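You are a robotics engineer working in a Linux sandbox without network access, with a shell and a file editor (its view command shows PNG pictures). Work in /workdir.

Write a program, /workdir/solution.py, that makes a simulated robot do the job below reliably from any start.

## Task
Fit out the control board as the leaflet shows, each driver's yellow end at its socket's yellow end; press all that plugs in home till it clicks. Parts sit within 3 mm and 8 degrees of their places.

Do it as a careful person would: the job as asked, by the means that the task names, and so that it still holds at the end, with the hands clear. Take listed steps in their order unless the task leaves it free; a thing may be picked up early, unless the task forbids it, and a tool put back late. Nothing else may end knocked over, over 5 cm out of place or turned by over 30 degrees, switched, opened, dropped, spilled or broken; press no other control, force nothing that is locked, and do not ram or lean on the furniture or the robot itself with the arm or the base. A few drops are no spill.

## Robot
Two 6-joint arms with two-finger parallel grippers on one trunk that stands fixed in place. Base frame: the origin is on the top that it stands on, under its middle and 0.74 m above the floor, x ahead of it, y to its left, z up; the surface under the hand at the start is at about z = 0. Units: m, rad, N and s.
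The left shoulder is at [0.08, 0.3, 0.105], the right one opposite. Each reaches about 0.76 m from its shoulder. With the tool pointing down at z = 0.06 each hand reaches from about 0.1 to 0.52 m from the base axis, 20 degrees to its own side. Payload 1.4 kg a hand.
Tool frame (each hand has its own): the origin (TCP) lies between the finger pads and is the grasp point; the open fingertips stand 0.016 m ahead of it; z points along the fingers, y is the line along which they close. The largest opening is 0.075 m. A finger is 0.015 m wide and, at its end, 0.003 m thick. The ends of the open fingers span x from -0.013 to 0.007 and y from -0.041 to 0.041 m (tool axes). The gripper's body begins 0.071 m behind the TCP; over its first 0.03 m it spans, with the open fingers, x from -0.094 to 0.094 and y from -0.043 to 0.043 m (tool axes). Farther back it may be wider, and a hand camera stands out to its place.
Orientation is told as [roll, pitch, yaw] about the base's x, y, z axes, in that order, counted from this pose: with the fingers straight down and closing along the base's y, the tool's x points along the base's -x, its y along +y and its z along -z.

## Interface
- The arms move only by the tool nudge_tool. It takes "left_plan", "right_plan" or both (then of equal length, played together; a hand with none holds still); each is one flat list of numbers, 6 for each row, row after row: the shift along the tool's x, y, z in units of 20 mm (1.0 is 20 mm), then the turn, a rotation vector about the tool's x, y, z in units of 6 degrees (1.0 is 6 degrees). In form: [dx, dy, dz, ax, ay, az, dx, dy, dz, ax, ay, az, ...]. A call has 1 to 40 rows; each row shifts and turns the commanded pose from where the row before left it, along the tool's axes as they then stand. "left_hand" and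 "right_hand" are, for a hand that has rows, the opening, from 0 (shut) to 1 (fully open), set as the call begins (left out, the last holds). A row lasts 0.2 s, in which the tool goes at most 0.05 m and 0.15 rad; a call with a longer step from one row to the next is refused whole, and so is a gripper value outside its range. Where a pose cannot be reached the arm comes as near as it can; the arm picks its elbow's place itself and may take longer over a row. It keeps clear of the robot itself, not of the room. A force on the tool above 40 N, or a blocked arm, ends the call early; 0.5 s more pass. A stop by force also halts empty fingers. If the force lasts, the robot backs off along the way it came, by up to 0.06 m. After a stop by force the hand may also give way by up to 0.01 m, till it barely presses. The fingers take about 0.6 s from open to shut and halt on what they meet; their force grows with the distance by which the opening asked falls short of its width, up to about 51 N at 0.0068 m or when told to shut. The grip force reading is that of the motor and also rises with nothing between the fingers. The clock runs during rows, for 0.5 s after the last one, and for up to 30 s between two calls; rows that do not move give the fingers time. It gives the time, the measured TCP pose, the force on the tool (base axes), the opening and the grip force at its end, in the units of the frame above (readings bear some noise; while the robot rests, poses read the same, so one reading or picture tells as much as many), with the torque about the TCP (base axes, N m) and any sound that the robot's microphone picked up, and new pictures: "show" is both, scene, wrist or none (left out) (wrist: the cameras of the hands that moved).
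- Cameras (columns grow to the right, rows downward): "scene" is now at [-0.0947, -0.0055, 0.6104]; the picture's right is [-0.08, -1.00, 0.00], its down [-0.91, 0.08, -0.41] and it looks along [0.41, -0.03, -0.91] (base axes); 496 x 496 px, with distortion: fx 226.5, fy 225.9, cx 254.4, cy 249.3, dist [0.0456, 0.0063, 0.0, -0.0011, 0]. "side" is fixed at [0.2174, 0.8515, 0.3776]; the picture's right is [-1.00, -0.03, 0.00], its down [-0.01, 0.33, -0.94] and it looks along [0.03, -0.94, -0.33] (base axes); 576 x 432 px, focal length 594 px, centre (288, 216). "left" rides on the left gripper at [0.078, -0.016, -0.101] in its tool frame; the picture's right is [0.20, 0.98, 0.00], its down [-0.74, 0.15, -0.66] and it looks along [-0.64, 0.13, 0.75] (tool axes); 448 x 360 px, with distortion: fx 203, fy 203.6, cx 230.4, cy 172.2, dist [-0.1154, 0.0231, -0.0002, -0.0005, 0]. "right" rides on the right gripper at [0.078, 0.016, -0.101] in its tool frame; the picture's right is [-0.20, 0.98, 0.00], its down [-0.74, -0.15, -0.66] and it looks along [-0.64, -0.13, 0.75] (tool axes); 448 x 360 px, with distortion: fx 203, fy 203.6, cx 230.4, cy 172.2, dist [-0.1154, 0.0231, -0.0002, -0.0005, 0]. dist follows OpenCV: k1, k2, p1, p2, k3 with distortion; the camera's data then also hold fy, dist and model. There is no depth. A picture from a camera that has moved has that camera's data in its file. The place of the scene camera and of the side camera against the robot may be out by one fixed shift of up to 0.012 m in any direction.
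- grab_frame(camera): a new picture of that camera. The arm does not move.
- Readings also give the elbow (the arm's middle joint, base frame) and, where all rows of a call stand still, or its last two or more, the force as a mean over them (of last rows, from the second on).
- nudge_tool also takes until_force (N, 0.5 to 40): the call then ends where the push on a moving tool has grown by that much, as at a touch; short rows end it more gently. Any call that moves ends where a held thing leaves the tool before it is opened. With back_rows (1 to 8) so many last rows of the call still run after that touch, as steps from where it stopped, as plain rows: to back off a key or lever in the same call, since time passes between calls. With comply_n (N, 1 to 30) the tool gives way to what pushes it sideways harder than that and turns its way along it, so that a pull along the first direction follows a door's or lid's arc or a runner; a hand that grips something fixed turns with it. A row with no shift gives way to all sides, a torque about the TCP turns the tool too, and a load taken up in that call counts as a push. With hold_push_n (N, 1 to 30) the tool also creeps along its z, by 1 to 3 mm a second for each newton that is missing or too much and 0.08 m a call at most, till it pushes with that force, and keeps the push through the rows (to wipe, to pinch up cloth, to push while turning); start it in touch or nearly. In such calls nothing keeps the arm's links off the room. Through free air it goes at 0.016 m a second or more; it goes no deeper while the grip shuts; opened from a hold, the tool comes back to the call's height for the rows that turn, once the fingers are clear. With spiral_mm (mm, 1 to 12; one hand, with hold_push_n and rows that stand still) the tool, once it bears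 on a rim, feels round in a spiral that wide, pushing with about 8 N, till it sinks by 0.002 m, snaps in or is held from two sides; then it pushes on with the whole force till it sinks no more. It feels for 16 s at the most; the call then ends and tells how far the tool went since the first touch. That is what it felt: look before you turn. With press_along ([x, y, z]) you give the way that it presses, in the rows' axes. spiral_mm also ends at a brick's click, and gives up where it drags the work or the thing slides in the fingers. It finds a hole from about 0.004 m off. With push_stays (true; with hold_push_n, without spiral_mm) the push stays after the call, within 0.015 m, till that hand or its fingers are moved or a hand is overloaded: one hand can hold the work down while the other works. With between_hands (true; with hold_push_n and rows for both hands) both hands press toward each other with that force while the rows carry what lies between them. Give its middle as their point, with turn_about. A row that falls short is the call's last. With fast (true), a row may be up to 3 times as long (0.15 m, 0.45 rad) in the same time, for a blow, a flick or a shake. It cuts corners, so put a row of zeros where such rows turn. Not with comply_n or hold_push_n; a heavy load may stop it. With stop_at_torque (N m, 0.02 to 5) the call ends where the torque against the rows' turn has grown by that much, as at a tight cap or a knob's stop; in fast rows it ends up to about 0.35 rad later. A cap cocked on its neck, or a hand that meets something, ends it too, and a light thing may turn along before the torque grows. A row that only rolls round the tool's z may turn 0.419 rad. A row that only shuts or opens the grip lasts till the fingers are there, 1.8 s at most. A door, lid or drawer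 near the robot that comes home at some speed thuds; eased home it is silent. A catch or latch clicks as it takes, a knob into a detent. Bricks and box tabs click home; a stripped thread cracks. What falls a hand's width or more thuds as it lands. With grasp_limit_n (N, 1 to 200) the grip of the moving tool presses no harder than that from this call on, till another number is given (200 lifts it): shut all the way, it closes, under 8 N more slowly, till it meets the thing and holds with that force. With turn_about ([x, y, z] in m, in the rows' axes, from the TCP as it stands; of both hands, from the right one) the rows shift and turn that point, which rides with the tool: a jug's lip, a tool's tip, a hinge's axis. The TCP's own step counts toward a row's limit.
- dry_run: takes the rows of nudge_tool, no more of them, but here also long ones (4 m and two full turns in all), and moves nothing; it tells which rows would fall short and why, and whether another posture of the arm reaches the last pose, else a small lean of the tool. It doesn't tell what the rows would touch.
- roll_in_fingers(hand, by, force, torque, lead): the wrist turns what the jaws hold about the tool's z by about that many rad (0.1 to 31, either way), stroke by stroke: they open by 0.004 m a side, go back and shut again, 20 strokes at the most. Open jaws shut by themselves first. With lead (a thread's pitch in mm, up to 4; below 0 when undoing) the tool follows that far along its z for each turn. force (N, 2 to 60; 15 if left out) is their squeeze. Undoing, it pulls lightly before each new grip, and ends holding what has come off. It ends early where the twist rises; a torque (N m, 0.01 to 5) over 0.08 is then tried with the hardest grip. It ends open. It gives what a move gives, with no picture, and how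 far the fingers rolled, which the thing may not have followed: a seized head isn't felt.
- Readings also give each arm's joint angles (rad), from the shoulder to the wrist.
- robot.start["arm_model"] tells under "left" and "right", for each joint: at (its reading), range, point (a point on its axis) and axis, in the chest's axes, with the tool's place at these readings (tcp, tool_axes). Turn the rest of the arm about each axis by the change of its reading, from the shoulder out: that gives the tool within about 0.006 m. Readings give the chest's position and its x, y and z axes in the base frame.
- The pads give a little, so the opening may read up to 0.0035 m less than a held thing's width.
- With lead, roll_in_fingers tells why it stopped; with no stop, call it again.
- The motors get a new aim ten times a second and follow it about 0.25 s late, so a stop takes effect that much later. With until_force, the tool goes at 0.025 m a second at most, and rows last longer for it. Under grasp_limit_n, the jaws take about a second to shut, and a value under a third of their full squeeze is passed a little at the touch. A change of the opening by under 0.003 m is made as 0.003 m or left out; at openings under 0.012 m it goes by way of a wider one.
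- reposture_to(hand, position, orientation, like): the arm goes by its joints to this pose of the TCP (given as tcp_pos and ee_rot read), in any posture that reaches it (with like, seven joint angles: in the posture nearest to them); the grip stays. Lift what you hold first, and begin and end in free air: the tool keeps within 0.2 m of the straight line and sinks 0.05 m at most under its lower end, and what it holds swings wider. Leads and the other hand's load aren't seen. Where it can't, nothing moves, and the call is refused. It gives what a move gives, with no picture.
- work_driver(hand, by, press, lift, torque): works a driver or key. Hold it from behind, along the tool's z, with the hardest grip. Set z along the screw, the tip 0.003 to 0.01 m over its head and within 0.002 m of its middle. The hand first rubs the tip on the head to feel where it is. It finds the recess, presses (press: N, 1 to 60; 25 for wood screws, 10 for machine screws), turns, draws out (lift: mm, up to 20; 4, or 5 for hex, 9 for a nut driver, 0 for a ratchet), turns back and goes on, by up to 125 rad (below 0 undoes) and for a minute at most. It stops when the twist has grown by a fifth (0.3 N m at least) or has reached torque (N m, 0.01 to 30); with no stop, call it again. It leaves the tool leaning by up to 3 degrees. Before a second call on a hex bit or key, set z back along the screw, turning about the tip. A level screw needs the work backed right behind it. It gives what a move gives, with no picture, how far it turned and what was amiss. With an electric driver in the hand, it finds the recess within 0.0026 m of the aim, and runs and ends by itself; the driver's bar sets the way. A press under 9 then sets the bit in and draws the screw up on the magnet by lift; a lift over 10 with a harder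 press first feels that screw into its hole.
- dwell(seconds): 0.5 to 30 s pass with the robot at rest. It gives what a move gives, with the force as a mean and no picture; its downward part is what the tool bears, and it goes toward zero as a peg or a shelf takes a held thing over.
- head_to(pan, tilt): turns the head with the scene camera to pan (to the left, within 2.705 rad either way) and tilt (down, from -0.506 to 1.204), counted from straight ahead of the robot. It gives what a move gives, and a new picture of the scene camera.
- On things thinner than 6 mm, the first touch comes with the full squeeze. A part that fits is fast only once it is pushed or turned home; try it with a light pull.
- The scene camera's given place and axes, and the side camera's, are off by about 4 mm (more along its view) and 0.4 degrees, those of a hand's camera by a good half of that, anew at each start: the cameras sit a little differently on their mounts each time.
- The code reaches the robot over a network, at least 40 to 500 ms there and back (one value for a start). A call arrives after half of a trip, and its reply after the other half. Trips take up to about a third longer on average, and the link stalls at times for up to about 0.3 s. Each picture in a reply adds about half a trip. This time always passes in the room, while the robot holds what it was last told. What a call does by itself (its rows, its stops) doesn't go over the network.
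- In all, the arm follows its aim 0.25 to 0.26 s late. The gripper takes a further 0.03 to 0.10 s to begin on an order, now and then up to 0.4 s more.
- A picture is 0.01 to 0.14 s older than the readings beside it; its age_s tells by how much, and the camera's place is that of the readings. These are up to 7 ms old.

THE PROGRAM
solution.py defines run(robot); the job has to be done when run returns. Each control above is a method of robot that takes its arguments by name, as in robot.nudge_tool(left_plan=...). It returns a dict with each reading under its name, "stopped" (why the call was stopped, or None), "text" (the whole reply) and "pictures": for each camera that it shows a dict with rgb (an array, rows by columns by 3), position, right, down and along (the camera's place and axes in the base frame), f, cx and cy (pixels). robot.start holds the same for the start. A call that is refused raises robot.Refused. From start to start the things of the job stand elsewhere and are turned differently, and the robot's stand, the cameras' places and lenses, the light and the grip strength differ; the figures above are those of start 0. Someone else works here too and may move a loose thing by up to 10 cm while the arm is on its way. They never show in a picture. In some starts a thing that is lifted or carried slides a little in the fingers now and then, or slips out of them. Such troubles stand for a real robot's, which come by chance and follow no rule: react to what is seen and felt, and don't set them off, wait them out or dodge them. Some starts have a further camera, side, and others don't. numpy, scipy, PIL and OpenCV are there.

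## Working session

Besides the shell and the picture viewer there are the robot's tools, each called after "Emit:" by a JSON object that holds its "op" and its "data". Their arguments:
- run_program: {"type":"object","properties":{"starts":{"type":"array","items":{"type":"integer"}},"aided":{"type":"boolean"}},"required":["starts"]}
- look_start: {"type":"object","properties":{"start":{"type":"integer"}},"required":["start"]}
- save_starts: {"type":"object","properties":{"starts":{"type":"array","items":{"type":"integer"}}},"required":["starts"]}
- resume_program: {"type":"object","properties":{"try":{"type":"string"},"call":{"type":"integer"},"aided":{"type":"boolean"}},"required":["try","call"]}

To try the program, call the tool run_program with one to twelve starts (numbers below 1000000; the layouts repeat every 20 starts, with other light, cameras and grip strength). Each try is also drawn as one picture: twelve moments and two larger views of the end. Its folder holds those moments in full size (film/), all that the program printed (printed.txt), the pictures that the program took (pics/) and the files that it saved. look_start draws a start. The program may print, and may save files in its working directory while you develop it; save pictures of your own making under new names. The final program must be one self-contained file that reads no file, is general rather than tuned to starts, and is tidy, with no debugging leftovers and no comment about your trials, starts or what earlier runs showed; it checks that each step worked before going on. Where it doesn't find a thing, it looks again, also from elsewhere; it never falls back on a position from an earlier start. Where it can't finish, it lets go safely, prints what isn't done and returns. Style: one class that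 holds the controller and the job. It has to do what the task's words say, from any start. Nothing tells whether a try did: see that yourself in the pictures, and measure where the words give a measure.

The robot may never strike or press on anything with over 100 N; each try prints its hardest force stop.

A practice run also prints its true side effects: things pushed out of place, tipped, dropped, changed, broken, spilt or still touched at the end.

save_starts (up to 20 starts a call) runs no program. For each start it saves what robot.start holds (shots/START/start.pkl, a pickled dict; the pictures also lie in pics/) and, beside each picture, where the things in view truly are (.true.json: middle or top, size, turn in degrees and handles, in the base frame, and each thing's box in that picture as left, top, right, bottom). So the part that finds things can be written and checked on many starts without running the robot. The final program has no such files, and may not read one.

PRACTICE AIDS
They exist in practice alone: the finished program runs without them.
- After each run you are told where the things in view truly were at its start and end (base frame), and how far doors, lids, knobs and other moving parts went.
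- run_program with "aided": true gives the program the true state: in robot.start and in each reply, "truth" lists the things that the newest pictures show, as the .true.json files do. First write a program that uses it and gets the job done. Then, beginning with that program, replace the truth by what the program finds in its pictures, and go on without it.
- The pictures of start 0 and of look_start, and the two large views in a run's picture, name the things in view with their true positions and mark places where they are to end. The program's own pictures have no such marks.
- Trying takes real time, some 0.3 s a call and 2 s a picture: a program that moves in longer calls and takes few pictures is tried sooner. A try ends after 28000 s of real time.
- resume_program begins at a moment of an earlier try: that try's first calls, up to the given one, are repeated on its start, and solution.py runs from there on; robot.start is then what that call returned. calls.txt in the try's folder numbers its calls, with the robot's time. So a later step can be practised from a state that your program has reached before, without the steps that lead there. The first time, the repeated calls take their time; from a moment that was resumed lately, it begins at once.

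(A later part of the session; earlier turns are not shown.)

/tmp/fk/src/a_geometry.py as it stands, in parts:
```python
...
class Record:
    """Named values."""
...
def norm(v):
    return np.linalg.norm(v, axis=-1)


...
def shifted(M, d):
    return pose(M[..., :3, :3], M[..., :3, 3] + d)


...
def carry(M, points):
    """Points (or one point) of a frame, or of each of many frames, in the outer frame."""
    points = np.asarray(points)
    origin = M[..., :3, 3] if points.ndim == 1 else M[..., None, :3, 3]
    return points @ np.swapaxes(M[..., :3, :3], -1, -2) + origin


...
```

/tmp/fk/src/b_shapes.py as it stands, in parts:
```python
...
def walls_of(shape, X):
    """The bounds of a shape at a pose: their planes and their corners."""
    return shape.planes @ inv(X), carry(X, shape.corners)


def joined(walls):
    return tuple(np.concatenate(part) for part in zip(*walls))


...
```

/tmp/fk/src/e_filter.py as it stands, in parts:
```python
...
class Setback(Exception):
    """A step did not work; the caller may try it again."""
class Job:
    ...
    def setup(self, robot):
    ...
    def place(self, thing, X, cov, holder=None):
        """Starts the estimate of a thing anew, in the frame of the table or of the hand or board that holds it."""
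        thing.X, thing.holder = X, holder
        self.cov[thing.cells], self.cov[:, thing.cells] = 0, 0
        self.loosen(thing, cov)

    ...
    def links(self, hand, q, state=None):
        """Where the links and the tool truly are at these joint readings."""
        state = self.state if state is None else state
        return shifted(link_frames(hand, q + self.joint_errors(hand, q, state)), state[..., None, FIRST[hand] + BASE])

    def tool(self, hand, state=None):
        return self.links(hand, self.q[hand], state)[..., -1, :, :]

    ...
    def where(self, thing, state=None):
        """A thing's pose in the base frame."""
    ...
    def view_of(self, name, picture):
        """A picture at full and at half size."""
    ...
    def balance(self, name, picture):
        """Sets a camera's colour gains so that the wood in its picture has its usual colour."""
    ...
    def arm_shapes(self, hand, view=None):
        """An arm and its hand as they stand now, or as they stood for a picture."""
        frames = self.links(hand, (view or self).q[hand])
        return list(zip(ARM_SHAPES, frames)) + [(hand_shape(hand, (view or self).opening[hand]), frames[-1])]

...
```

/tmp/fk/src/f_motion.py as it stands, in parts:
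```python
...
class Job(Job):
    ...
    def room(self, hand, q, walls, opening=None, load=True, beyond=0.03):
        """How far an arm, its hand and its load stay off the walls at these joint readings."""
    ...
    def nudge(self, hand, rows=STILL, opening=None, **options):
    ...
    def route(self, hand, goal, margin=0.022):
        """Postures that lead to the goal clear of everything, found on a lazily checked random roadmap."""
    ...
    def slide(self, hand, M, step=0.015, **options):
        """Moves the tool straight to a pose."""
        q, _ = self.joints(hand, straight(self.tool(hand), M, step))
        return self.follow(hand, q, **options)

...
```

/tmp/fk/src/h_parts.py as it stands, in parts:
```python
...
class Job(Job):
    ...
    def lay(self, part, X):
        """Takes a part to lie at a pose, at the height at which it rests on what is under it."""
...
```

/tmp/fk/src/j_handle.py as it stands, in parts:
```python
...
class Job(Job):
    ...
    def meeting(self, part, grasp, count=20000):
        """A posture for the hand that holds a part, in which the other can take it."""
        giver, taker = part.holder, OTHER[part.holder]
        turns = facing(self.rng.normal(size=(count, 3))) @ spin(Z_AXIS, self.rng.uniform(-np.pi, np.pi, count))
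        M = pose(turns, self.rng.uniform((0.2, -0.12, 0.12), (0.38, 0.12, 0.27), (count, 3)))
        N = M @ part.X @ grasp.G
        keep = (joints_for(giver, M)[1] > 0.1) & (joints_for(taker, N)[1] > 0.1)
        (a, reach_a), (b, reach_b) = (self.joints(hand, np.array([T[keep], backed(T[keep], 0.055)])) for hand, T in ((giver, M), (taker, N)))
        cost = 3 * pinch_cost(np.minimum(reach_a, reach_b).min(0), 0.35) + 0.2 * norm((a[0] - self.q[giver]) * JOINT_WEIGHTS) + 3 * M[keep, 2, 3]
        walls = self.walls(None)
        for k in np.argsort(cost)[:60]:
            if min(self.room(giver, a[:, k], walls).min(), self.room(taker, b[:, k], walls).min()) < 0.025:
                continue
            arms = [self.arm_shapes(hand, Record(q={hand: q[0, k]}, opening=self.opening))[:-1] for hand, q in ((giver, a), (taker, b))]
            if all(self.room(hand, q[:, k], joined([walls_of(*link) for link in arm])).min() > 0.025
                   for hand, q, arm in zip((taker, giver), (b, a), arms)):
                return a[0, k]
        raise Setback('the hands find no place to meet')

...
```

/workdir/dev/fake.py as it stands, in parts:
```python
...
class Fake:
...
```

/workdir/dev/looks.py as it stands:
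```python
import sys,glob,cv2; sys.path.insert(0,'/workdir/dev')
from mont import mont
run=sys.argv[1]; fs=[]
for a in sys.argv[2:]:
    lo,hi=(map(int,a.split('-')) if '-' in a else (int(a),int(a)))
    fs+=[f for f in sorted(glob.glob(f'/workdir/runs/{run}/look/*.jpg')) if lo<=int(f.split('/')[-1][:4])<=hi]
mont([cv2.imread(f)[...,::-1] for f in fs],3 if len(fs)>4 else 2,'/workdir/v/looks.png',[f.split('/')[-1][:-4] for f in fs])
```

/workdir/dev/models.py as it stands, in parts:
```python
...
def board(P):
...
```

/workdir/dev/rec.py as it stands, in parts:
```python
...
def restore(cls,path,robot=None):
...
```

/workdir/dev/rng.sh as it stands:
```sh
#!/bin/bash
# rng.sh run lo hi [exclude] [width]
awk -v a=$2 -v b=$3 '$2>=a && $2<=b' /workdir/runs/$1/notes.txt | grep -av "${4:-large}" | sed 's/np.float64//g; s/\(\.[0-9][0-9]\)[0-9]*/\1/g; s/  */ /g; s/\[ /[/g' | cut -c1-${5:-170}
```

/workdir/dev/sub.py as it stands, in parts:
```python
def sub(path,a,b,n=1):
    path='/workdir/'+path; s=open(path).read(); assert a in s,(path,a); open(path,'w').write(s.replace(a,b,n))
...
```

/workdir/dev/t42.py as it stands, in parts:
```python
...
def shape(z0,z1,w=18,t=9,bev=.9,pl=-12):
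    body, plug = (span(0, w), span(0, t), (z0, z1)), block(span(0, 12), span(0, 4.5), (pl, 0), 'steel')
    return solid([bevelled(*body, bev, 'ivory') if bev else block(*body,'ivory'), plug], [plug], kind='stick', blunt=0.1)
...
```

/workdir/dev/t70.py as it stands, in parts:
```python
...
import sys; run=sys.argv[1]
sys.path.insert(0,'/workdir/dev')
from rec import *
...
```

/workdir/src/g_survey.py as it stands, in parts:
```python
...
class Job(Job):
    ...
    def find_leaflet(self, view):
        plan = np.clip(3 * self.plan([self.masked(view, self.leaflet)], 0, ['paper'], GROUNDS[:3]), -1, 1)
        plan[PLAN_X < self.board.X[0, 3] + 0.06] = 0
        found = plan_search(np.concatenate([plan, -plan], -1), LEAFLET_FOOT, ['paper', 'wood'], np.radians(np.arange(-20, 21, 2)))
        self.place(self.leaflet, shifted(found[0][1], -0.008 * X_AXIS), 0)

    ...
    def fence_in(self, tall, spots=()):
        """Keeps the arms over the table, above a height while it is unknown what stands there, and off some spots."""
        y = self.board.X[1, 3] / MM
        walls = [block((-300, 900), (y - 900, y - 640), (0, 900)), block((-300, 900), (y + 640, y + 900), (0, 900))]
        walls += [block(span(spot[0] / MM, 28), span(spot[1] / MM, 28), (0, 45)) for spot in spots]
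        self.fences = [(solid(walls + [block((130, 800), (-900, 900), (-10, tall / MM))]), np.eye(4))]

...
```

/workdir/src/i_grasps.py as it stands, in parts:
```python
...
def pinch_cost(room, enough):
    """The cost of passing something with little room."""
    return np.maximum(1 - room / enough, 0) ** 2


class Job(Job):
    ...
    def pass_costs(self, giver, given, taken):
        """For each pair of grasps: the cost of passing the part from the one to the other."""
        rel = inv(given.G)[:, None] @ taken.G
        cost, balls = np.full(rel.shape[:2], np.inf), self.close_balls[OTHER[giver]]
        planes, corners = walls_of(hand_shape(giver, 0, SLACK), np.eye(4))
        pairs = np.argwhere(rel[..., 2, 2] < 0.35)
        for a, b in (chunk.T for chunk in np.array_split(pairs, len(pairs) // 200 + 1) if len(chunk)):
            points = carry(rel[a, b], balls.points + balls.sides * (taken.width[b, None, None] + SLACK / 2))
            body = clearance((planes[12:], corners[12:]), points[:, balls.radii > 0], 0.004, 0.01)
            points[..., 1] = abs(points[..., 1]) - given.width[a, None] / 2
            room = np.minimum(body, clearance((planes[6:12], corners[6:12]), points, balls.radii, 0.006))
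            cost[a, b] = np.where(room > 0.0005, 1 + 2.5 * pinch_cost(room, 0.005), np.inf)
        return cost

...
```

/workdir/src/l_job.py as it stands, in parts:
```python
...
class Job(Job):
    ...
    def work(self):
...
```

```bash
cd /workdir; cat > dev/t71.py <<'EOF'
from rec import *
from l_job import *
import glob,time
cv2.setNumThreads(1)
def parts(j,hand,q):
    o={}
    L=[('table',TABLE,np.eye(4)),('stand',STAND,np.eye(4))]+[('fence',*f) for f in j.fences]+[('arm',*s) for s in j.arm_shapes(OTHER[hand])]+[(t.name,t.shape,j.where(t)) for t in j.things if t.X is not None and t.holder!=hand]
    fr=j.links(hand,q); cam=carry(inv(fr[1])@fr[-1],j.mounts[hand][:3,3]); own=norm(cam-np.clip(cam,0,UPPER_ARM*Z_AXIS))-.07
    for nm,s,X in L:
        r=j.room(hand,q,joined([walls_of(s,X)]))
        if r<min(.024,own-1e-6): o[nm]=float(round(r*1e3,1))
    if own<.03: o['own']=float(round(own*1e3,1))
    return o
if __name__=='__main__':
  for f in sorted(glob.glob('/workdir/runs/022_*/case_*.pkl'))[int(sys.argv[1])::2]:
    j=restore(Job,f); j.log=lambda *a:None; c=j.case; t=time.time()
    if c['kind']=='route':
        p=j.route(c['hand'],c['goal']); h=c['hand']
        print(f[23:],'route',None if p is None else len(p),'%.1fs'%(time.time()-t),*([] if p is not None else [c['st'][1:],j.q[h],parts(j,h,j.q[h]),c['goal'],parts(j,h,c['goal'])]),flush=True)
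    else:
        try: j.meeting(c['part'],c['grasp']); r='ok'
        except Setback: r='NONE rel z.z %.2f'%(c['part'].X@c['grasp'].G)[2,2]
        print(f[23:],'meet',r,'%.1fs'%(time.time()-t),flush=True)
EOF
cd dev; (python3 t71.py 0 > /tmp/a.txt 2>&1 & python3 t71.py 1 > /tmp/b.txt 2>&1; wait); cat /tmp/a.txt /tmp/b.txt | sort
```

```text
21/case_175.pkl route 2 0.0s
21/case_265.pkl route 4 0.1s
21/case_269.pkl route 3 0.1s
21/case_273.pkl route 3 0.1s
21/case_277.pkl route 3 0.1s
21/case_281.pkl route 3 0.1s
21/case_318.pkl route 2 0.0s
21/case_322.pkl route 2 0.0s
21/case_326.pkl route 3 0.1s
21/case_330.pkl route 3 0.1s
24/case_111.pkl route 2 0.0s
24/case_501.pkl meet ok 0.0s
24/case_802.pkl route 3 0.0s
24/case_853.pkl route 3 0.1s
24/case_886.pkl meet ok 0.0s
24/case_920.pkl route 2 0.0s
24/case_923.pkl route 2 0.0s
25/case_1003.pkl route 3 0.1s
25/case_1007.pkl route 3 0.1s
25/case_1011.pkl route 3 0.1s
25/case_1015.pkl route 3 0.2s
25/case_248.pkl route 3 0.1s
25/case_714.pkl route 2 0.0s
27/case_1196.pkl route 3 0.1s
27/case_126.pkl route 3 0.1s
27/case_177.pkl route 2 0.0s
27/case_228.pkl route 2 0.0s
27/case_282.pkl route 3 0.1s
27/case_334.pkl route 3 0.1s
27/case_921.pkl route 2 0.0s
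27/case_971.pkl route 2 0.0s
30/case_146.pkl route 2 0.0s
30/case_188.pkl route 3 0.1s
30/case_199.pkl route 2 0.0s
30/case_203.pkl route 2 0.0s
30/case_207.pkl route 2 0.0s
30/case_245.pkl route 4 0.1s
30/case_249.pkl route 4 0.1s
30/case_253.pkl route 3 0.1s
30/case_257.pkl route 3 0.1s
30/case_260.pkl route 3 0.3s
33/case_116.pkl meet ok 0.0s
33/case_214.pkl route 2 0.0s
33/case_222.pkl route 4 0.3s
33/case_226.pkl route 4 0.2s
33/case_247.pkl meet NONE rel z.z 0.22 0.1s
33/case_331.pkl route 3 0.1s
33/case_401.pkl route 2 0.0s
33/case_404.pkl route 2 0.0s
33/case_425.pkl meet ok 0.1s
33/case_574.pkl route 2 0.0s
35/case_1032.pkl route 2 0.0s
35/case_1084.pkl route 3 0.1s
35/case_149.pkl route 2 0.0s
35/case_175.pkl route 2 0.0s
35/case_229.pkl route 3 0.1s
35/case_280.pkl route 2 0.0s
35/case_387.pkl meet NONE rel z.z 0.26 0.1s
35/case_455.pkl route 2 0.0s
35/case_575.pkl route 2 0.0s
37/case_161.pkl meet ok 0.0s
37/case_279.pkl meet ok 0.0s
37/case_397.pkl meet ok 0.0s
39/case_177.pkl meet NONE rel z.z 0.25 0.1s
```

```bash
cd /workdir; cat > dev/dry.py <<'EOF'
"""Planning-only run: true poses, no pictures, presses always click."""
from fake import *
import importlib,time,traceback,runpy
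if os.environ.get('BUILT'): globals().update(runpy.run_path(os.environ['BUILT']))
else: from l_job import *
cv2.setNumThreads(1)
def dry(n,seed=0,verbose=False):
    f=Fake(n,seed); j=Job(); j.setup(f); j.rng=np.random.default_rng(seed); j.state[:54]=f.j.state[:54]; f.picture=lambda name:None; out=[]
    def log(*w):
        if w[0]=='SETBACK':
            out.append('X(%s)'%str(w[1])[4:34])
            if not isinstance(w[1],Setback): traceback.print_exc()
        if w[0]=='PLAN': out.append(''.join(h[0] for h in w[3]).upper()+('%.0f'%w[2] if w[2]>6 else ''))
        if verbose: print(*w)
    j.log=log; T={t.name:t for t in f.j.things}; j.place(j.board,T['control board'].X,0)
    j.balance('scene',f.st['pictures']['scene']); j.find_leaflet(j.view_of('scene',f.st['pictures']['scene']))
    for h in HANDS: j.view_of(h,f.st['pictures'][h])
    for t in f.j.things:
        if t.name=='parts board': j.place(j.trays['left' if t.X[1,3]>j.board.X[1,3] else 'right'],t.X,0)
    free=[t for t in f.j.things if hasattr(t.shape,'kind') and getattr(t.shape,'plug',None)]; twin={}
    for p in j.parts:
        t=[t for t in free if t.shape.kind==p.shape.kind and t.shape.colour==p.shape.colour]
        if t: free.remove(t[0]); twin[id(p)]=t[0]
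    def find(shape):
        for p in j.parts:
            if p.X is None and id(p) in twin:
                t=twin[id(p)]; X=f.j.where(t); t.X,t.holder=X,None; j.lay(p,X); t.X=p.X
        if not any(p.shape is shape and p.X is not None and p.holder is None for p in j.parts): raise Setback('not in the truth')
    def look(hand,part):
        j.nudge(hand); t=twin[id(part)]
        if part.holder in HANDS and t.holder==part.holder: part.X=t.X.copy()
        return Record(board=True,part=True)
    def push(part,travel,forces):
        j.slide(part.holder,shifted(j.tool(part.holder),-j.where(part)[:3,2]*(travel if forces[-1]<6 else part.shape.plug-.001)))
        j.clicks+=forces[-1]>6 and part.shape.kind!='bridge'
    j.find_parts,j.look,j.push,j.press,j.snap,j.sight_board=find,look,push,lambda *a:None,lambda h:None,lambda v:True
    j.first_look=lambda:True; j.fence_in(0); fit=j.fit
    def fit2(step):
        if step.part is None: out.append('|'+step.name.split()[0][:4]); fit(step)
    j.fit=fit2; t0=time.process_time()
    import io,contextlib
    with contextlib.redirect_stdout(sys.stdout if verbose else io.StringIO()): j.work()
    print(n,'undone',[s.name for s in j.steps if s.part is None],'sim %d cpu %d'%(f.t,time.process_time()-t0),' '.join(out)[:900],flush=True)
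if __name__=='__main__':
    for n in sys.argv[1:]: dry(int(n)%20,int(n)//20,bool(os.environ.get('V')))
EOF
cat > /tmp/e7.py <<'EOF'
import sys; sys.path.insert(0,'/workdir/dev')
from sub import *
J='src/j_handle.py'
sub(J,"for k in np.argsort(cost)[:60]:\n            if min(self.room(giver","for k in np.argsort(cost)[:600]:\n            if min(self.room(giver")
sub('src/i_grasps.py',"1 + 2.5 * pinch_cost(room, 0.005), np.inf)","1 + 2.5 * pinch_cost(room, 0.005) + 3 * np.maximum(rel[a, b, 2, 2], 0), np.inf)")
EOF
python3 /tmp/e7.py; cd dev; (timeout 560 python3 dry.py 0 1 2 3 4 5 6 7 8 9 > /tmp/a.txt 2>&1 & timeout 560 python3 dry.py 10 11 12 13 14 15 16 17 18 19 > /tmp/b.txt 2>&1; wait); cat /tmp/a.txt /tmp/b.txt
```

```text
0 undone [] sim 584 cpu 40 |X LR LR R |Y LR LR R |Z1 LR LR R |Z2 LR LR R |extr LR LR R |10 RL RL L |15 RL RL L |30 RL RL L |rela LR LR R |radi L L |memo RL RL L |fan R R
1 undone [] sim 570 cpu 33 |X LR LR R |Y LR LR R |Z1 LR LR R |Z2 LR LR R |extr LR LR R |10 RL RL L |15 RL7 RL6 L |30 RL RL L |rela LR LR R |radi L L |memo R R |fan R R
2 undone [] sim 600 cpu 45 |X LR LR R |Y LR LR R |Z1 LR LR R |Z2 LR LR R |extr LR LR R |10 RL RL L |15 RL10 RL L |30 RL RL L |rela LR LR R |radi L L |memo RL6 RL7 L |fan R R
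3 undone [] sim 688 cpu 47 |X LRL LRL RL L |Y LRL LRL RL L |Z1 LRL LRL RL L |Z2 LRL LRL7 RL L |extr LR LR R |10 RL6 RL L |15 RL7 RL L |30 RL6 RL L |rela LR LR R |radi L L |memo R R |fan LRL LRL RL L
4 undone ['Z1 driver', 'Z2 driver'] sim 478 cpu 43 |X LR LR R |Y LR LR R |Z1 X(in the truth) X(in the truth) X(in the truth) X(in the truth) X(in the truth) X(in the truth) X(in the truth) X(in the truth) X(in the truth) X(in the truth) X(in the truth) X(in the truth) X(in the truth) X(in the truth) |Z2 X(in the truth) X(in the truth) X(in the truth) X(in the truth) X(in the truth) X(in the truth) X(in the truth) X(in the truth) X(in the truth) X(in the truth) X(in the truth) X(in the truth) X(in the truth) X(in the truth) |extr LR LR R |10 RL RL L |15 RL7 RL L |30 RL7 RL L |rela LR LR R |radi L L |memo RLR RLR LR R |Z1 X(in the truth) X(in the truth) X(in the truth) X(in the truth) X(in the truth) X(in the truth) X(in the truth) X(in the truth) X(in the truth) X(in the truth) X(in the truth) X(in the truth) X(in the truth) X(in the truth) |Z2 X(in the truth) X(in the truth) X(in the truth) X(in the truth) X(in the truth) X(in the truth)
5 undone [] sim 574 cpu 39 |X LR LR R |Y LR LR R |Z1 LR LR R |Z2 LR LR R |extr LR LR R |10 RL6 RL L |15 RL7 RL6 L |30 RL RL L |rela LR LR R |radi L L |memo RL RL9 L |fan R R
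6 undone [] sim 694 cpu 69 |X LR LR R |Y LR LR R |Z1 LR LR R |Z2 LR LR R |extr LR LR R |10 LR LR R |15 RL RL L |30 RL RL L |rela LR LR R |radi L L |memo RLR RLR LR R |fan LRL LRL X(right hand finds no clear way) LRL X(right hand finds no clear way) LRL RL L
7 undone [] sim 579 cpu 37 |X LR LR R |Y LR LR R |Z1 LR LR R |Z2 LR LR R |extr LR LR R |10 RL RL L |15 RL9 RL L |30 RL RL L |rela LR LR R |radi L L |memo RL RL L |fan R R
8 undone [] sim 561 cpu 40 |X LR LR R |Y LR LR R |Z1 LR LR R |Z2 LR LR R |extr LR LR R |10 RL RL L |15 RL6 RL L |30 RL RL L |rela LR LR R |radi L L |memo R R |fan R R
9 undone [] sim 728 cpu 65 |X LR LR R |Y LR LR R |Z1 LR LR R |Z2 LRL7 LRL RL L |extr LRL LRL RL L |10 RL RL L |15 LRL9 LRL7 RL L |30 RL6 RL L |rela LRL LRL RL L |radi L L |memo RL RL9 L |fan RL RL L
10 undone [] sim 631 cpu 44 |X LR LR R |Y LR LR R |Z1 LR LR R |Z2 LR LR R |extr LR LR R |10 RL8 RL L |15 RL RL L |30 RL RL L |rela LR LR R |radi L L |memo RL RLR7 LRL RL L |fan R R
11 undone [] sim 605 cpu 41 |X LR LR R |Y LR LR R |Z1 LR LR R |Z2 LR LR R |extr LR LR R |10 RLR9 RLR8 LR R |15 RL RL L |30 RL RL L |rela LR LR R |radi L L |memo RL RL L |fan R R
12 undone [] sim 652 cpu 47 |X LR LR R |Y LR LR R |Z1 LR LR R |Z2 LR LR R |extr LR LR R |10 LR8 LR6 R |15 LR10 LR R |30 RL RL L |rela LR LR R |radi L L |memo RL RLR LR R |fan R R
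13 undone [] sim 680 cpu 45 |X LRL7 LRL7 RL L |Y LR LR R |Z1 LR LR R |Z2 LR LR R |extr LR LR R |10 RL RL L |15 RL RL L |30 RL RL L |rela LRL LRL RL L |radi L L |memo RL RL L |fan RLR6 RLR LR R
14 undone [] sim 609 cpu 51 |X LR LR R |Y LR LR R |Z1 LR LR R |Z2 LR LR R |extr LR LR R |10 RL RL L |15 RL RL L |30 RL RL L |rela LR LR R |radi L L |memo R R X(left hand finds no clear way) RLR X(left hand finds no clear way) RLR LR R |fan R R
15 undone [] sim 630 cpu 64 |X LRL LRL RL L |Y LR LR R |Z1 LR LR R |Z2 LR LR R |extr LR LR R |10 RL RL L |15 RL RL L |30 RL RL L |rela LR LR R |radi L L |memo RL RLR7 LRL RL10 L |fan R R
16 undone [] sim 823 cpu 89 |X LR LR X(right hand has missed the driv) LR9 X(right hand has missed the driv) LR LR X(right hand has missed the driv) LR9 X(right hand has missed the driv) LR13 X(right hand has missed the driv) LR16 X(right hand has missed the driv) LRL LRL RL X(left hand has missed the drive) RL L |Y LR LR R |Z1 R R |Z2 R R |extr LR LR R |10 RL RL L |15 RL RL L |30 LR10 LR7 R |rela LR LR R |radi L L |memo RL RLR LRL RL L |fan R R
17 undone [] sim 746 cpu 69 |X LR LR R |Y LR LR R |Z1 LR LR R |Z2 LRL LRL RL X(left hand has missed the drive) RL X(left hand has missed the drive) RL X(left hand has missed the drive) RL7 X(left hand has missed the drive) RL RL L |extr LR LR R |10 RL RL L |15 RL RL L |30 RL RL L |rela LR LR R |radi L L |memo RL RLR LRL RL L |fan R X(left hand finds no clear way) R X(left hand finds no clear way) R R
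18 undone [] sim 640 cpu 46 |X LRL7 LRL8 RL L |Y LRL LRL RL L |Z1 LR LR R |Z2 LR LR R |extr LR LR R |10 RL10 RL L |15 RL8 RL6 L |30 RL7 RL6 L |rela LRL LRL RL L |radi L L |memo RL RL L |fan R R
```

```bash
cd /workdir/dev; cat /tmp/b.txt | tail -1 | cut -c1-300; for a in "33 145 190" "35 180 200" "35 485 502" "35 860 905" "37 875 945"; do set -- $a; echo == $a; ./rng.sh 022_start$1 $2 $3 "large\|settle" 150; done
```

```text
18 undone [] sim 640 cpu 46 |X LRL7 LRL8 RL L |Y LRL LRL RL L |Z1 LR LR R |Z2 LR LR R |extr LR LR R |10 RL10 RL L |15 RL8 RL6 L |30 RL7 RL6 L |rela LRL LRL RL L |radi L L |memo RL RL L |fan R R
== 33 145 190
406 147 part driver right left near True area 507 colour 1.34 values [2.37] miss [-0.07 -1.36 -1.19 -15.44 -0.26 5.71] odds -2.16
413 152 part driver right left near True area 624 colour 1.16 values [1.93] miss [0.04 0.08 -0.25 -2.12 1.42 2.54] odds -5.16
419 157 part driver right left near True area 639 colour 1.16 values [2.] miss [0.19 -0.12 -0. -0.79 -1.36 1.04] odds -5.6
426 162 shut left 18.3 14.0 53.0
429 164 SETBACK the left hand has missed the driver
429 165 PLAN X driver 4.03 ['right', 'left'] [0.25 2.41]
438 168 part driver right right near True area 695 colour -0.76 values [-0.38] miss [-0. 0.04 0.26 3.87 2.94 0.05] odds -4.83
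446 171 part driver right left near True area 441 colour 0.83 values [0.31] miss [-1.46 -0.4 -0.9 4.39 3.95 -4.55] odds -1.8
453 176 part driver right left wide True area 603 colour 0.9 values [0.88 0.91 1.49] miss [-1.44 0.67 -4.83 13.6 25.83 12.74] odds -2.51
459 181 part driver right left wide True area 593 colour 0.98 values [1.51 1.64 1.64] miss [-0.45 0.63 -4.03 3.29 15.18 4.17] odds -3.09
470 186 shut left 16.1 13.0 53.7
473 188 SETBACK the left hand has missed the driver
473 189 PLAN X driver 6.09 ['right', 'left'] [0.25 3.95]
== 35 180 200
420 182 part driver right left near True area 362 colour 0.7 values [0.6] miss [-0.56 0.31 -0.05 1.68 0.55 -1.96] odds -3.64
425 187 part driver right left near True area 464 colour 0.7 values [0.42] miss [-0.27 0.31 -0.06 2.36 -2.66 -3.11] odds -4.61
430 192 part driver right left near True area 458 colour 0.74 values [0.57] miss [0.02 0.38 0.11 0.7 -7.93 -4.51] odds -4.43
440 197 shut left 17.8 15.2 57.8
443 199 SETBACK the left hand has missed the driver
== 35 485 502
947 489 part driver right left near True area 762 colour 0.98 values [1.24] miss [0.28 0.16 0.06 -0.11 -6.02 -1.21] odds -3.75
953 494 part driver right left near True area 782 colour 1.02 values [1.43] miss [0.14 0.21 0.25 4.89 -0.85 -0.37] odds -3.71
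963 499 shut left 17.0 14.0 58.2
965 501 SETBACK the left hand has missed the driver
965 502 PLAN Y driver 7.61 ['right', 'left'] [0.24 6.37]
== 35 860 905
1532 862 part driver left right wide True area 397 colour 0.91 values [0.79 0.81] miss [-0.18 1.36 -0.94 27.03 61.92 93.26] odds 0.9
1538 867 part driver left right near True area 491 colour 0.85 values [0.71] miss [0.11 0.24 -0.2 0.34 13.83 3.32] odds -5.05
1543 872 part driver left right near True area 489 colour 0.77 values [0.57] miss [-0.07 0.16 -0.08 2.23 22.6 9.77] odds -5.51
1548 877 shut right 0.0 13.0 44.6
1551 879 SETBACK the right hand has missed the driver
1551 880 PLAN extruder driver 5.31 ['left', 'right'] [0.48 3.49]
1561 883 part driver left left wide True area 784 colour -0.35 values [-0.06 -0.09 -0.04] miss [-0.09 0.22 0.89 40.17 -5.33 4.66] odds -3.73
1569 886 part driver left right wide True area 348 colour 0.86 values [0.63 0.66] miss [-1. 0.69 0. 21.4 28.22 94.85] odds 1.69
1575 891 part driver left right near True area 447 colour 0.76 values [0.96] miss [-0.07 -0.07 0.1 -0.73 -7.99 -8.86] odds -5.58
1580 896 part driver left right near True area 451 colour 0.74 values [0.64] miss [-0.04 -0.08 0.04 1.24 -2.69 -0.77] odds -6.0
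1585 901 shut right 13.2 13.0 58.2
1588 904 part driver right right near True area 635 colour 1.01 values [1.61] miss [-0.41 -0.23 -1.08 -4.8 -10.45 -17.64] odds -1.95
1590 905 part driver right left near True area 561 colour 0.06 values [0.7] miss [-0.56 -0.38 -0.52 -0.8 0.04 -1.58] odds -3.58
== 37 875 945
1562 876 part fuse right right wide True area 609 colour 0.82 values [0.61 0.8 0.8 ] miss [-0.49 -0.02 -1.99 -144.44 36.21 -28.6 ] odds -0.3
1570 879 part fuse right left near True area 147 colour 0.33 values [0.08] miss [0.24 -0.04 0.14 -1.23 -9.89 5.14] odds -3.21
1576 884 part fuse right left near False area 178 colour 0.01 values [-0.6] miss [0.2 -0.05 -0.01 -0.5 -13.14 4.37] odds -3.83
1581 889 part fuse right left wide False area 175 colour 0.12 values [-0.64 -0.59] miss [1.34 -1.83 1.57 -0.01 -19.67 18.66] odds -1.47
1586 894 shut left 0.0 5.0 38.6
1589 896 SETBACK the left hand has missed the fuse
1590 898 PLAN 30 A fuse 6.67 ['right', 'left'] [1. 2.67]
1601 901 part fuse right right near True area 628 colour 0.51 values [0.23] miss [0.04 -0.04 -0.02 -20.02 6.87 -7.63] odds -4.04
1607 904 part fuse right left wide False area 132 colour 0.42 values [-1.18 -0.97 -0.72] miss [-1.96 -2.4 0.93 -20.26 61.24 107.35] odds 9.26
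1613 909 part fuse right left wide True area 115 colour -0.22 values [-1.29 -0.18] miss [-2.16 -0.58 -0.11 -5.9 23.56 43.44] odds 1.22
1618 914 part fuse right left near True area 92 colour -0.79 values [-0.96] miss [-0.58 -0.29 0.05 -1.55 1.66 3.04] odds -2.34
1624 919 shut left 0.0 5.0 39.8
1626 921 SETBACK the left hand has missed the fuse
1659 936 idea [171.75 -33.84 6.38] 2 fuse green 1239 639 [-1. 0.02 0.08]
1659 936 PLAN 30 A fuse 5.65 ['left', 'right'] [2.28 1.28]
1679 940 part fuse None left near True area 457 colour 1.58 values [1.79] miss [-0.5 -1.35 -0.96 -20.12 -23.6 16.88] odds -2.2
1684 945 part fuse None left near True area 595 colour 1.12 values [1.13] miss [0.08 0.24 -0.17 -19.73 -4.67 -2.02] odds -5.82
```

```bash
cd /workdir/dev; ./rng.sh 022_start37 845 878 "large\|settle" 150; python3 looks.py 022_start37 860-915
```

```text
1514 848 press left 5 [0.55 -0.78 5.15] [-0.28 0.58 0.09 1.05 -1.96 0.24] 
1515 849 PECK [0. 0.] [0.42 -0.06 5.16 1.52 -1.78 1.11]
1517 850 press left 10 [-0.01 -0.57 8.23] [0.14 0.6 -1.49 6.86 -1.66 -0.31] 
1519 851 press left 14 [0.47 -0.83 12.51] [0.3 1.22 -3.39 6.8 -0.67 1.68] 
1520 852 press left 18 [-0.24 0.3 15.14] [-0.51 1.39 -4.58 9.68 -0.55 -1.59] 
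1522 853 press left 22 [0.59 -0.88 18.68] [-0.93 1.96 -8.04 18.02 6.86 2.5 ] snap
1523 854 SEAT 0 True [0.02 -0.13 -0.7 2. 9.21 2.71] -0.65
1526 856 END 15 A fuse True True [0.02 -0.13 -0.7 2. 9.21 2.71]
1526 856 STEP 30 A fuse
1526 856 PLAN 30 A fuse 7.56 ['right', 'left'] [2.57 2.03]
1538 860 part fuse None right near True area 488 colour 1.59 values [2.32] miss [-0.44 -0.23 -0.07 6.12 14.07 -2.16] odds -2.48
1543 865 part fuse None right near True area 611 colour 1.24 values [1.69] miss [-0.02 -0.08 0.2 2.27 12.59 4.38] odds -6.83
1546 867 part fuse None right near True area 608 colour 1.11 values [1.46] miss [-0.11 -0.09 0.17 7.47 7.63 2.55] odds -6.99
1552 872 shut right 18.9 19.0 51.6
1554 874 part fuse right right wide True area 631 colour 1.11 values [0.2 0.41 0.63] miss [-1.35 0.02 -4.42 206.47 3.22 -68.21] odds 2.2
1554 874 PLAN 30 A fuse 5.75 ['right', 'left'] [1. 2.03]
1562 876 part fuse right right wide True area 609 colour 0.82 values [0.61 0.8 0.8 ] miss [-0.49 -0.02 -1.99 -144.44 36.21 -28.6 ] odds -0.3
```

View /workdir/v/looks.png

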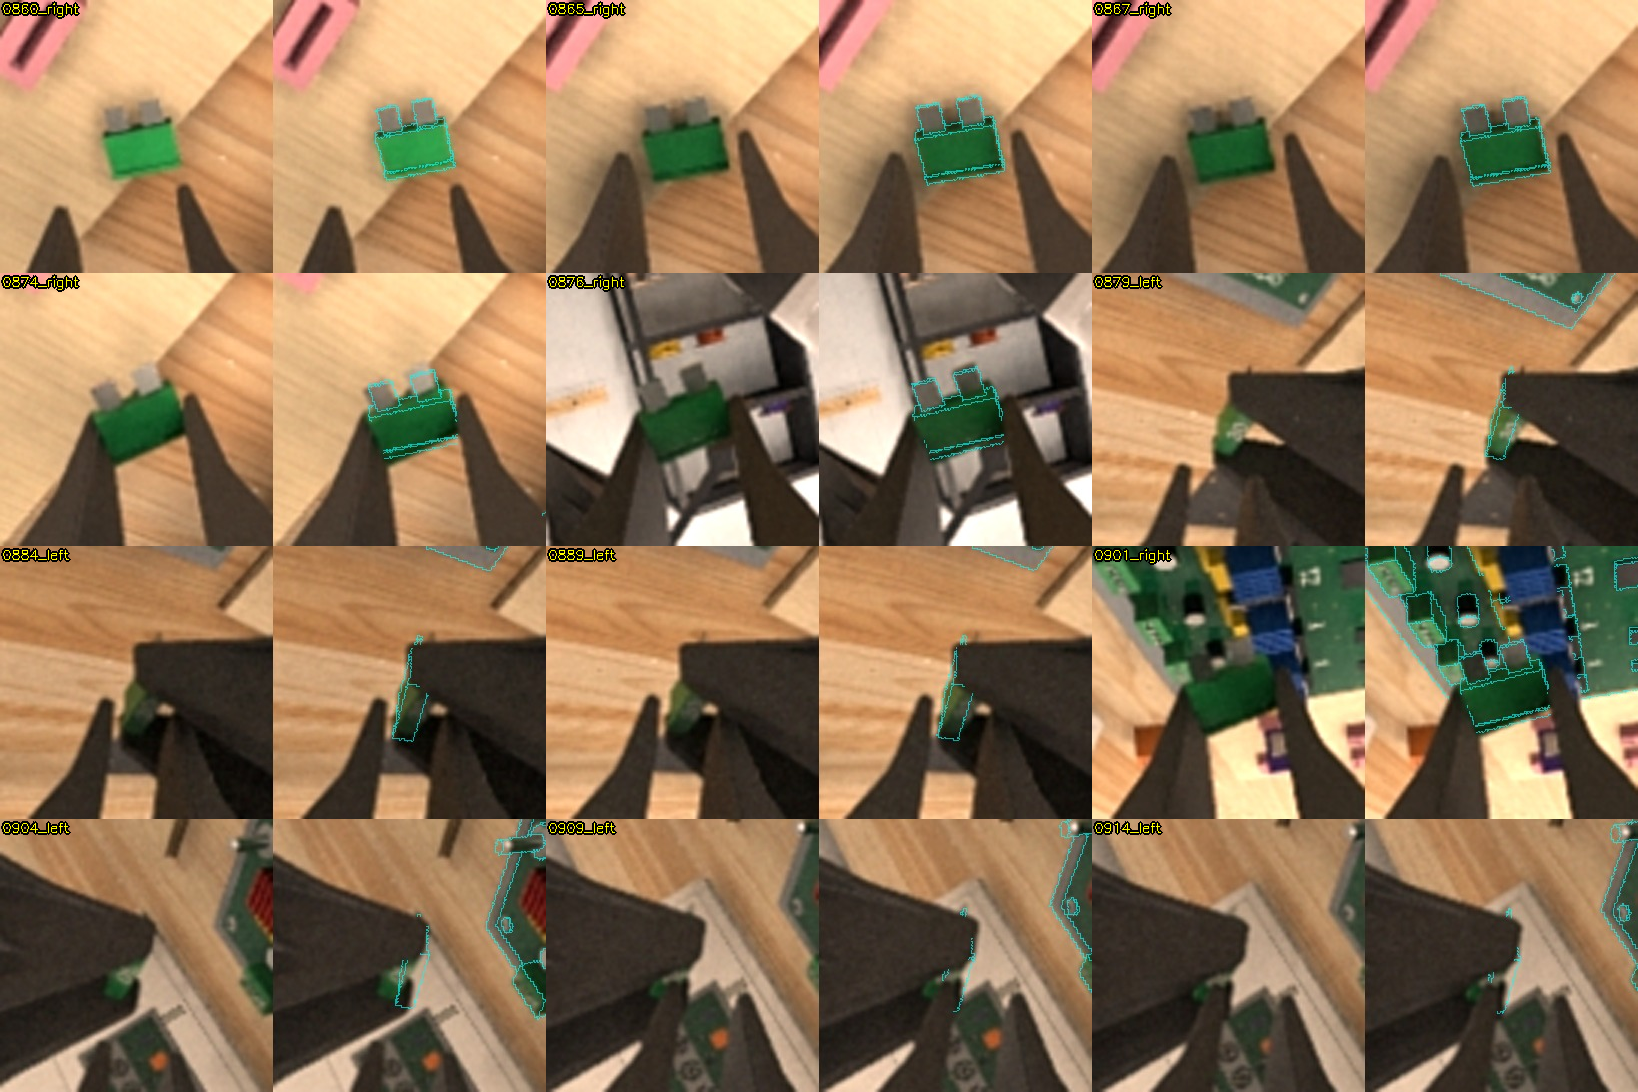

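```bash
cd /workdir; wc -l src/*.py; ls dev | tr '\n' ' '; ls runs | tail -15
```

```text
   204 src/a_geometry.py
   108 src/b_shapes.py
   180 src/c_models.py
   420 src/d_vision.py
   237 src/e_filter.py
   180 src/f_motion.py
   113 src/g_survey.py
   228 src/h_parts.py
   173 src/i_grasps.py
   204 src/j_handle.py
   209 src/k_plug.py
    95 src/l_job.py
  2351 total
__pycache__ armerr.py armerr2.py base.py bfit.pkl bfit2.pkl bfit4.pkl bposes.pkl cams4.pkl clicks.py dry.py fake.py fitb.py fitb2.py fitb3.py fitb4.py fitf.py fitf2.py fitp.py fits10.pkl fitt.py fref.pkl looks.py masks.pkl models.py mont.py notes.sh pposes.pkl prep11.py prep12.py rec.py rect.py replay4.py rng.sh shapefit.py sol_main.py sub.py surv.py t1.py t10.py t11.py t12.py t13.py t14.py t15.py t16.py t17.py t18.py t19.py t2.py t20.py t21.py t22.py t23.py t24.py t25.py t26.py t27.py t28.py t29.py t3.py t30.py t31.py t32.py t33.py t34.py t35.py t36.py t37.py t38.py t39.py t4.py t40.py t41.py t42.py t43.py t44.py t45.py t46.py t47.py t48.py t49.py t5.py t50.py t51.py t52.py t53.py t54.py t55.py t56.py t57.py t58.py t59.py t6.py t60.py t61.py t62.py t63.py t64.py t65.py t66.py t67.py t68.py t69.py t7.py t70.py t71.py t8.py t9.py tcoarse.py tcol.py tfake.py tfing.py tleaf.py tour.py tplan.py vis.py wrapper_full.py 021_start3
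021_start6
021_start8
022_start21
022_start24
022_start25
022_start27
022_start29
022_start30
022_start32
022_start33
022_start35
022_start37
022_start38
022_start39
```

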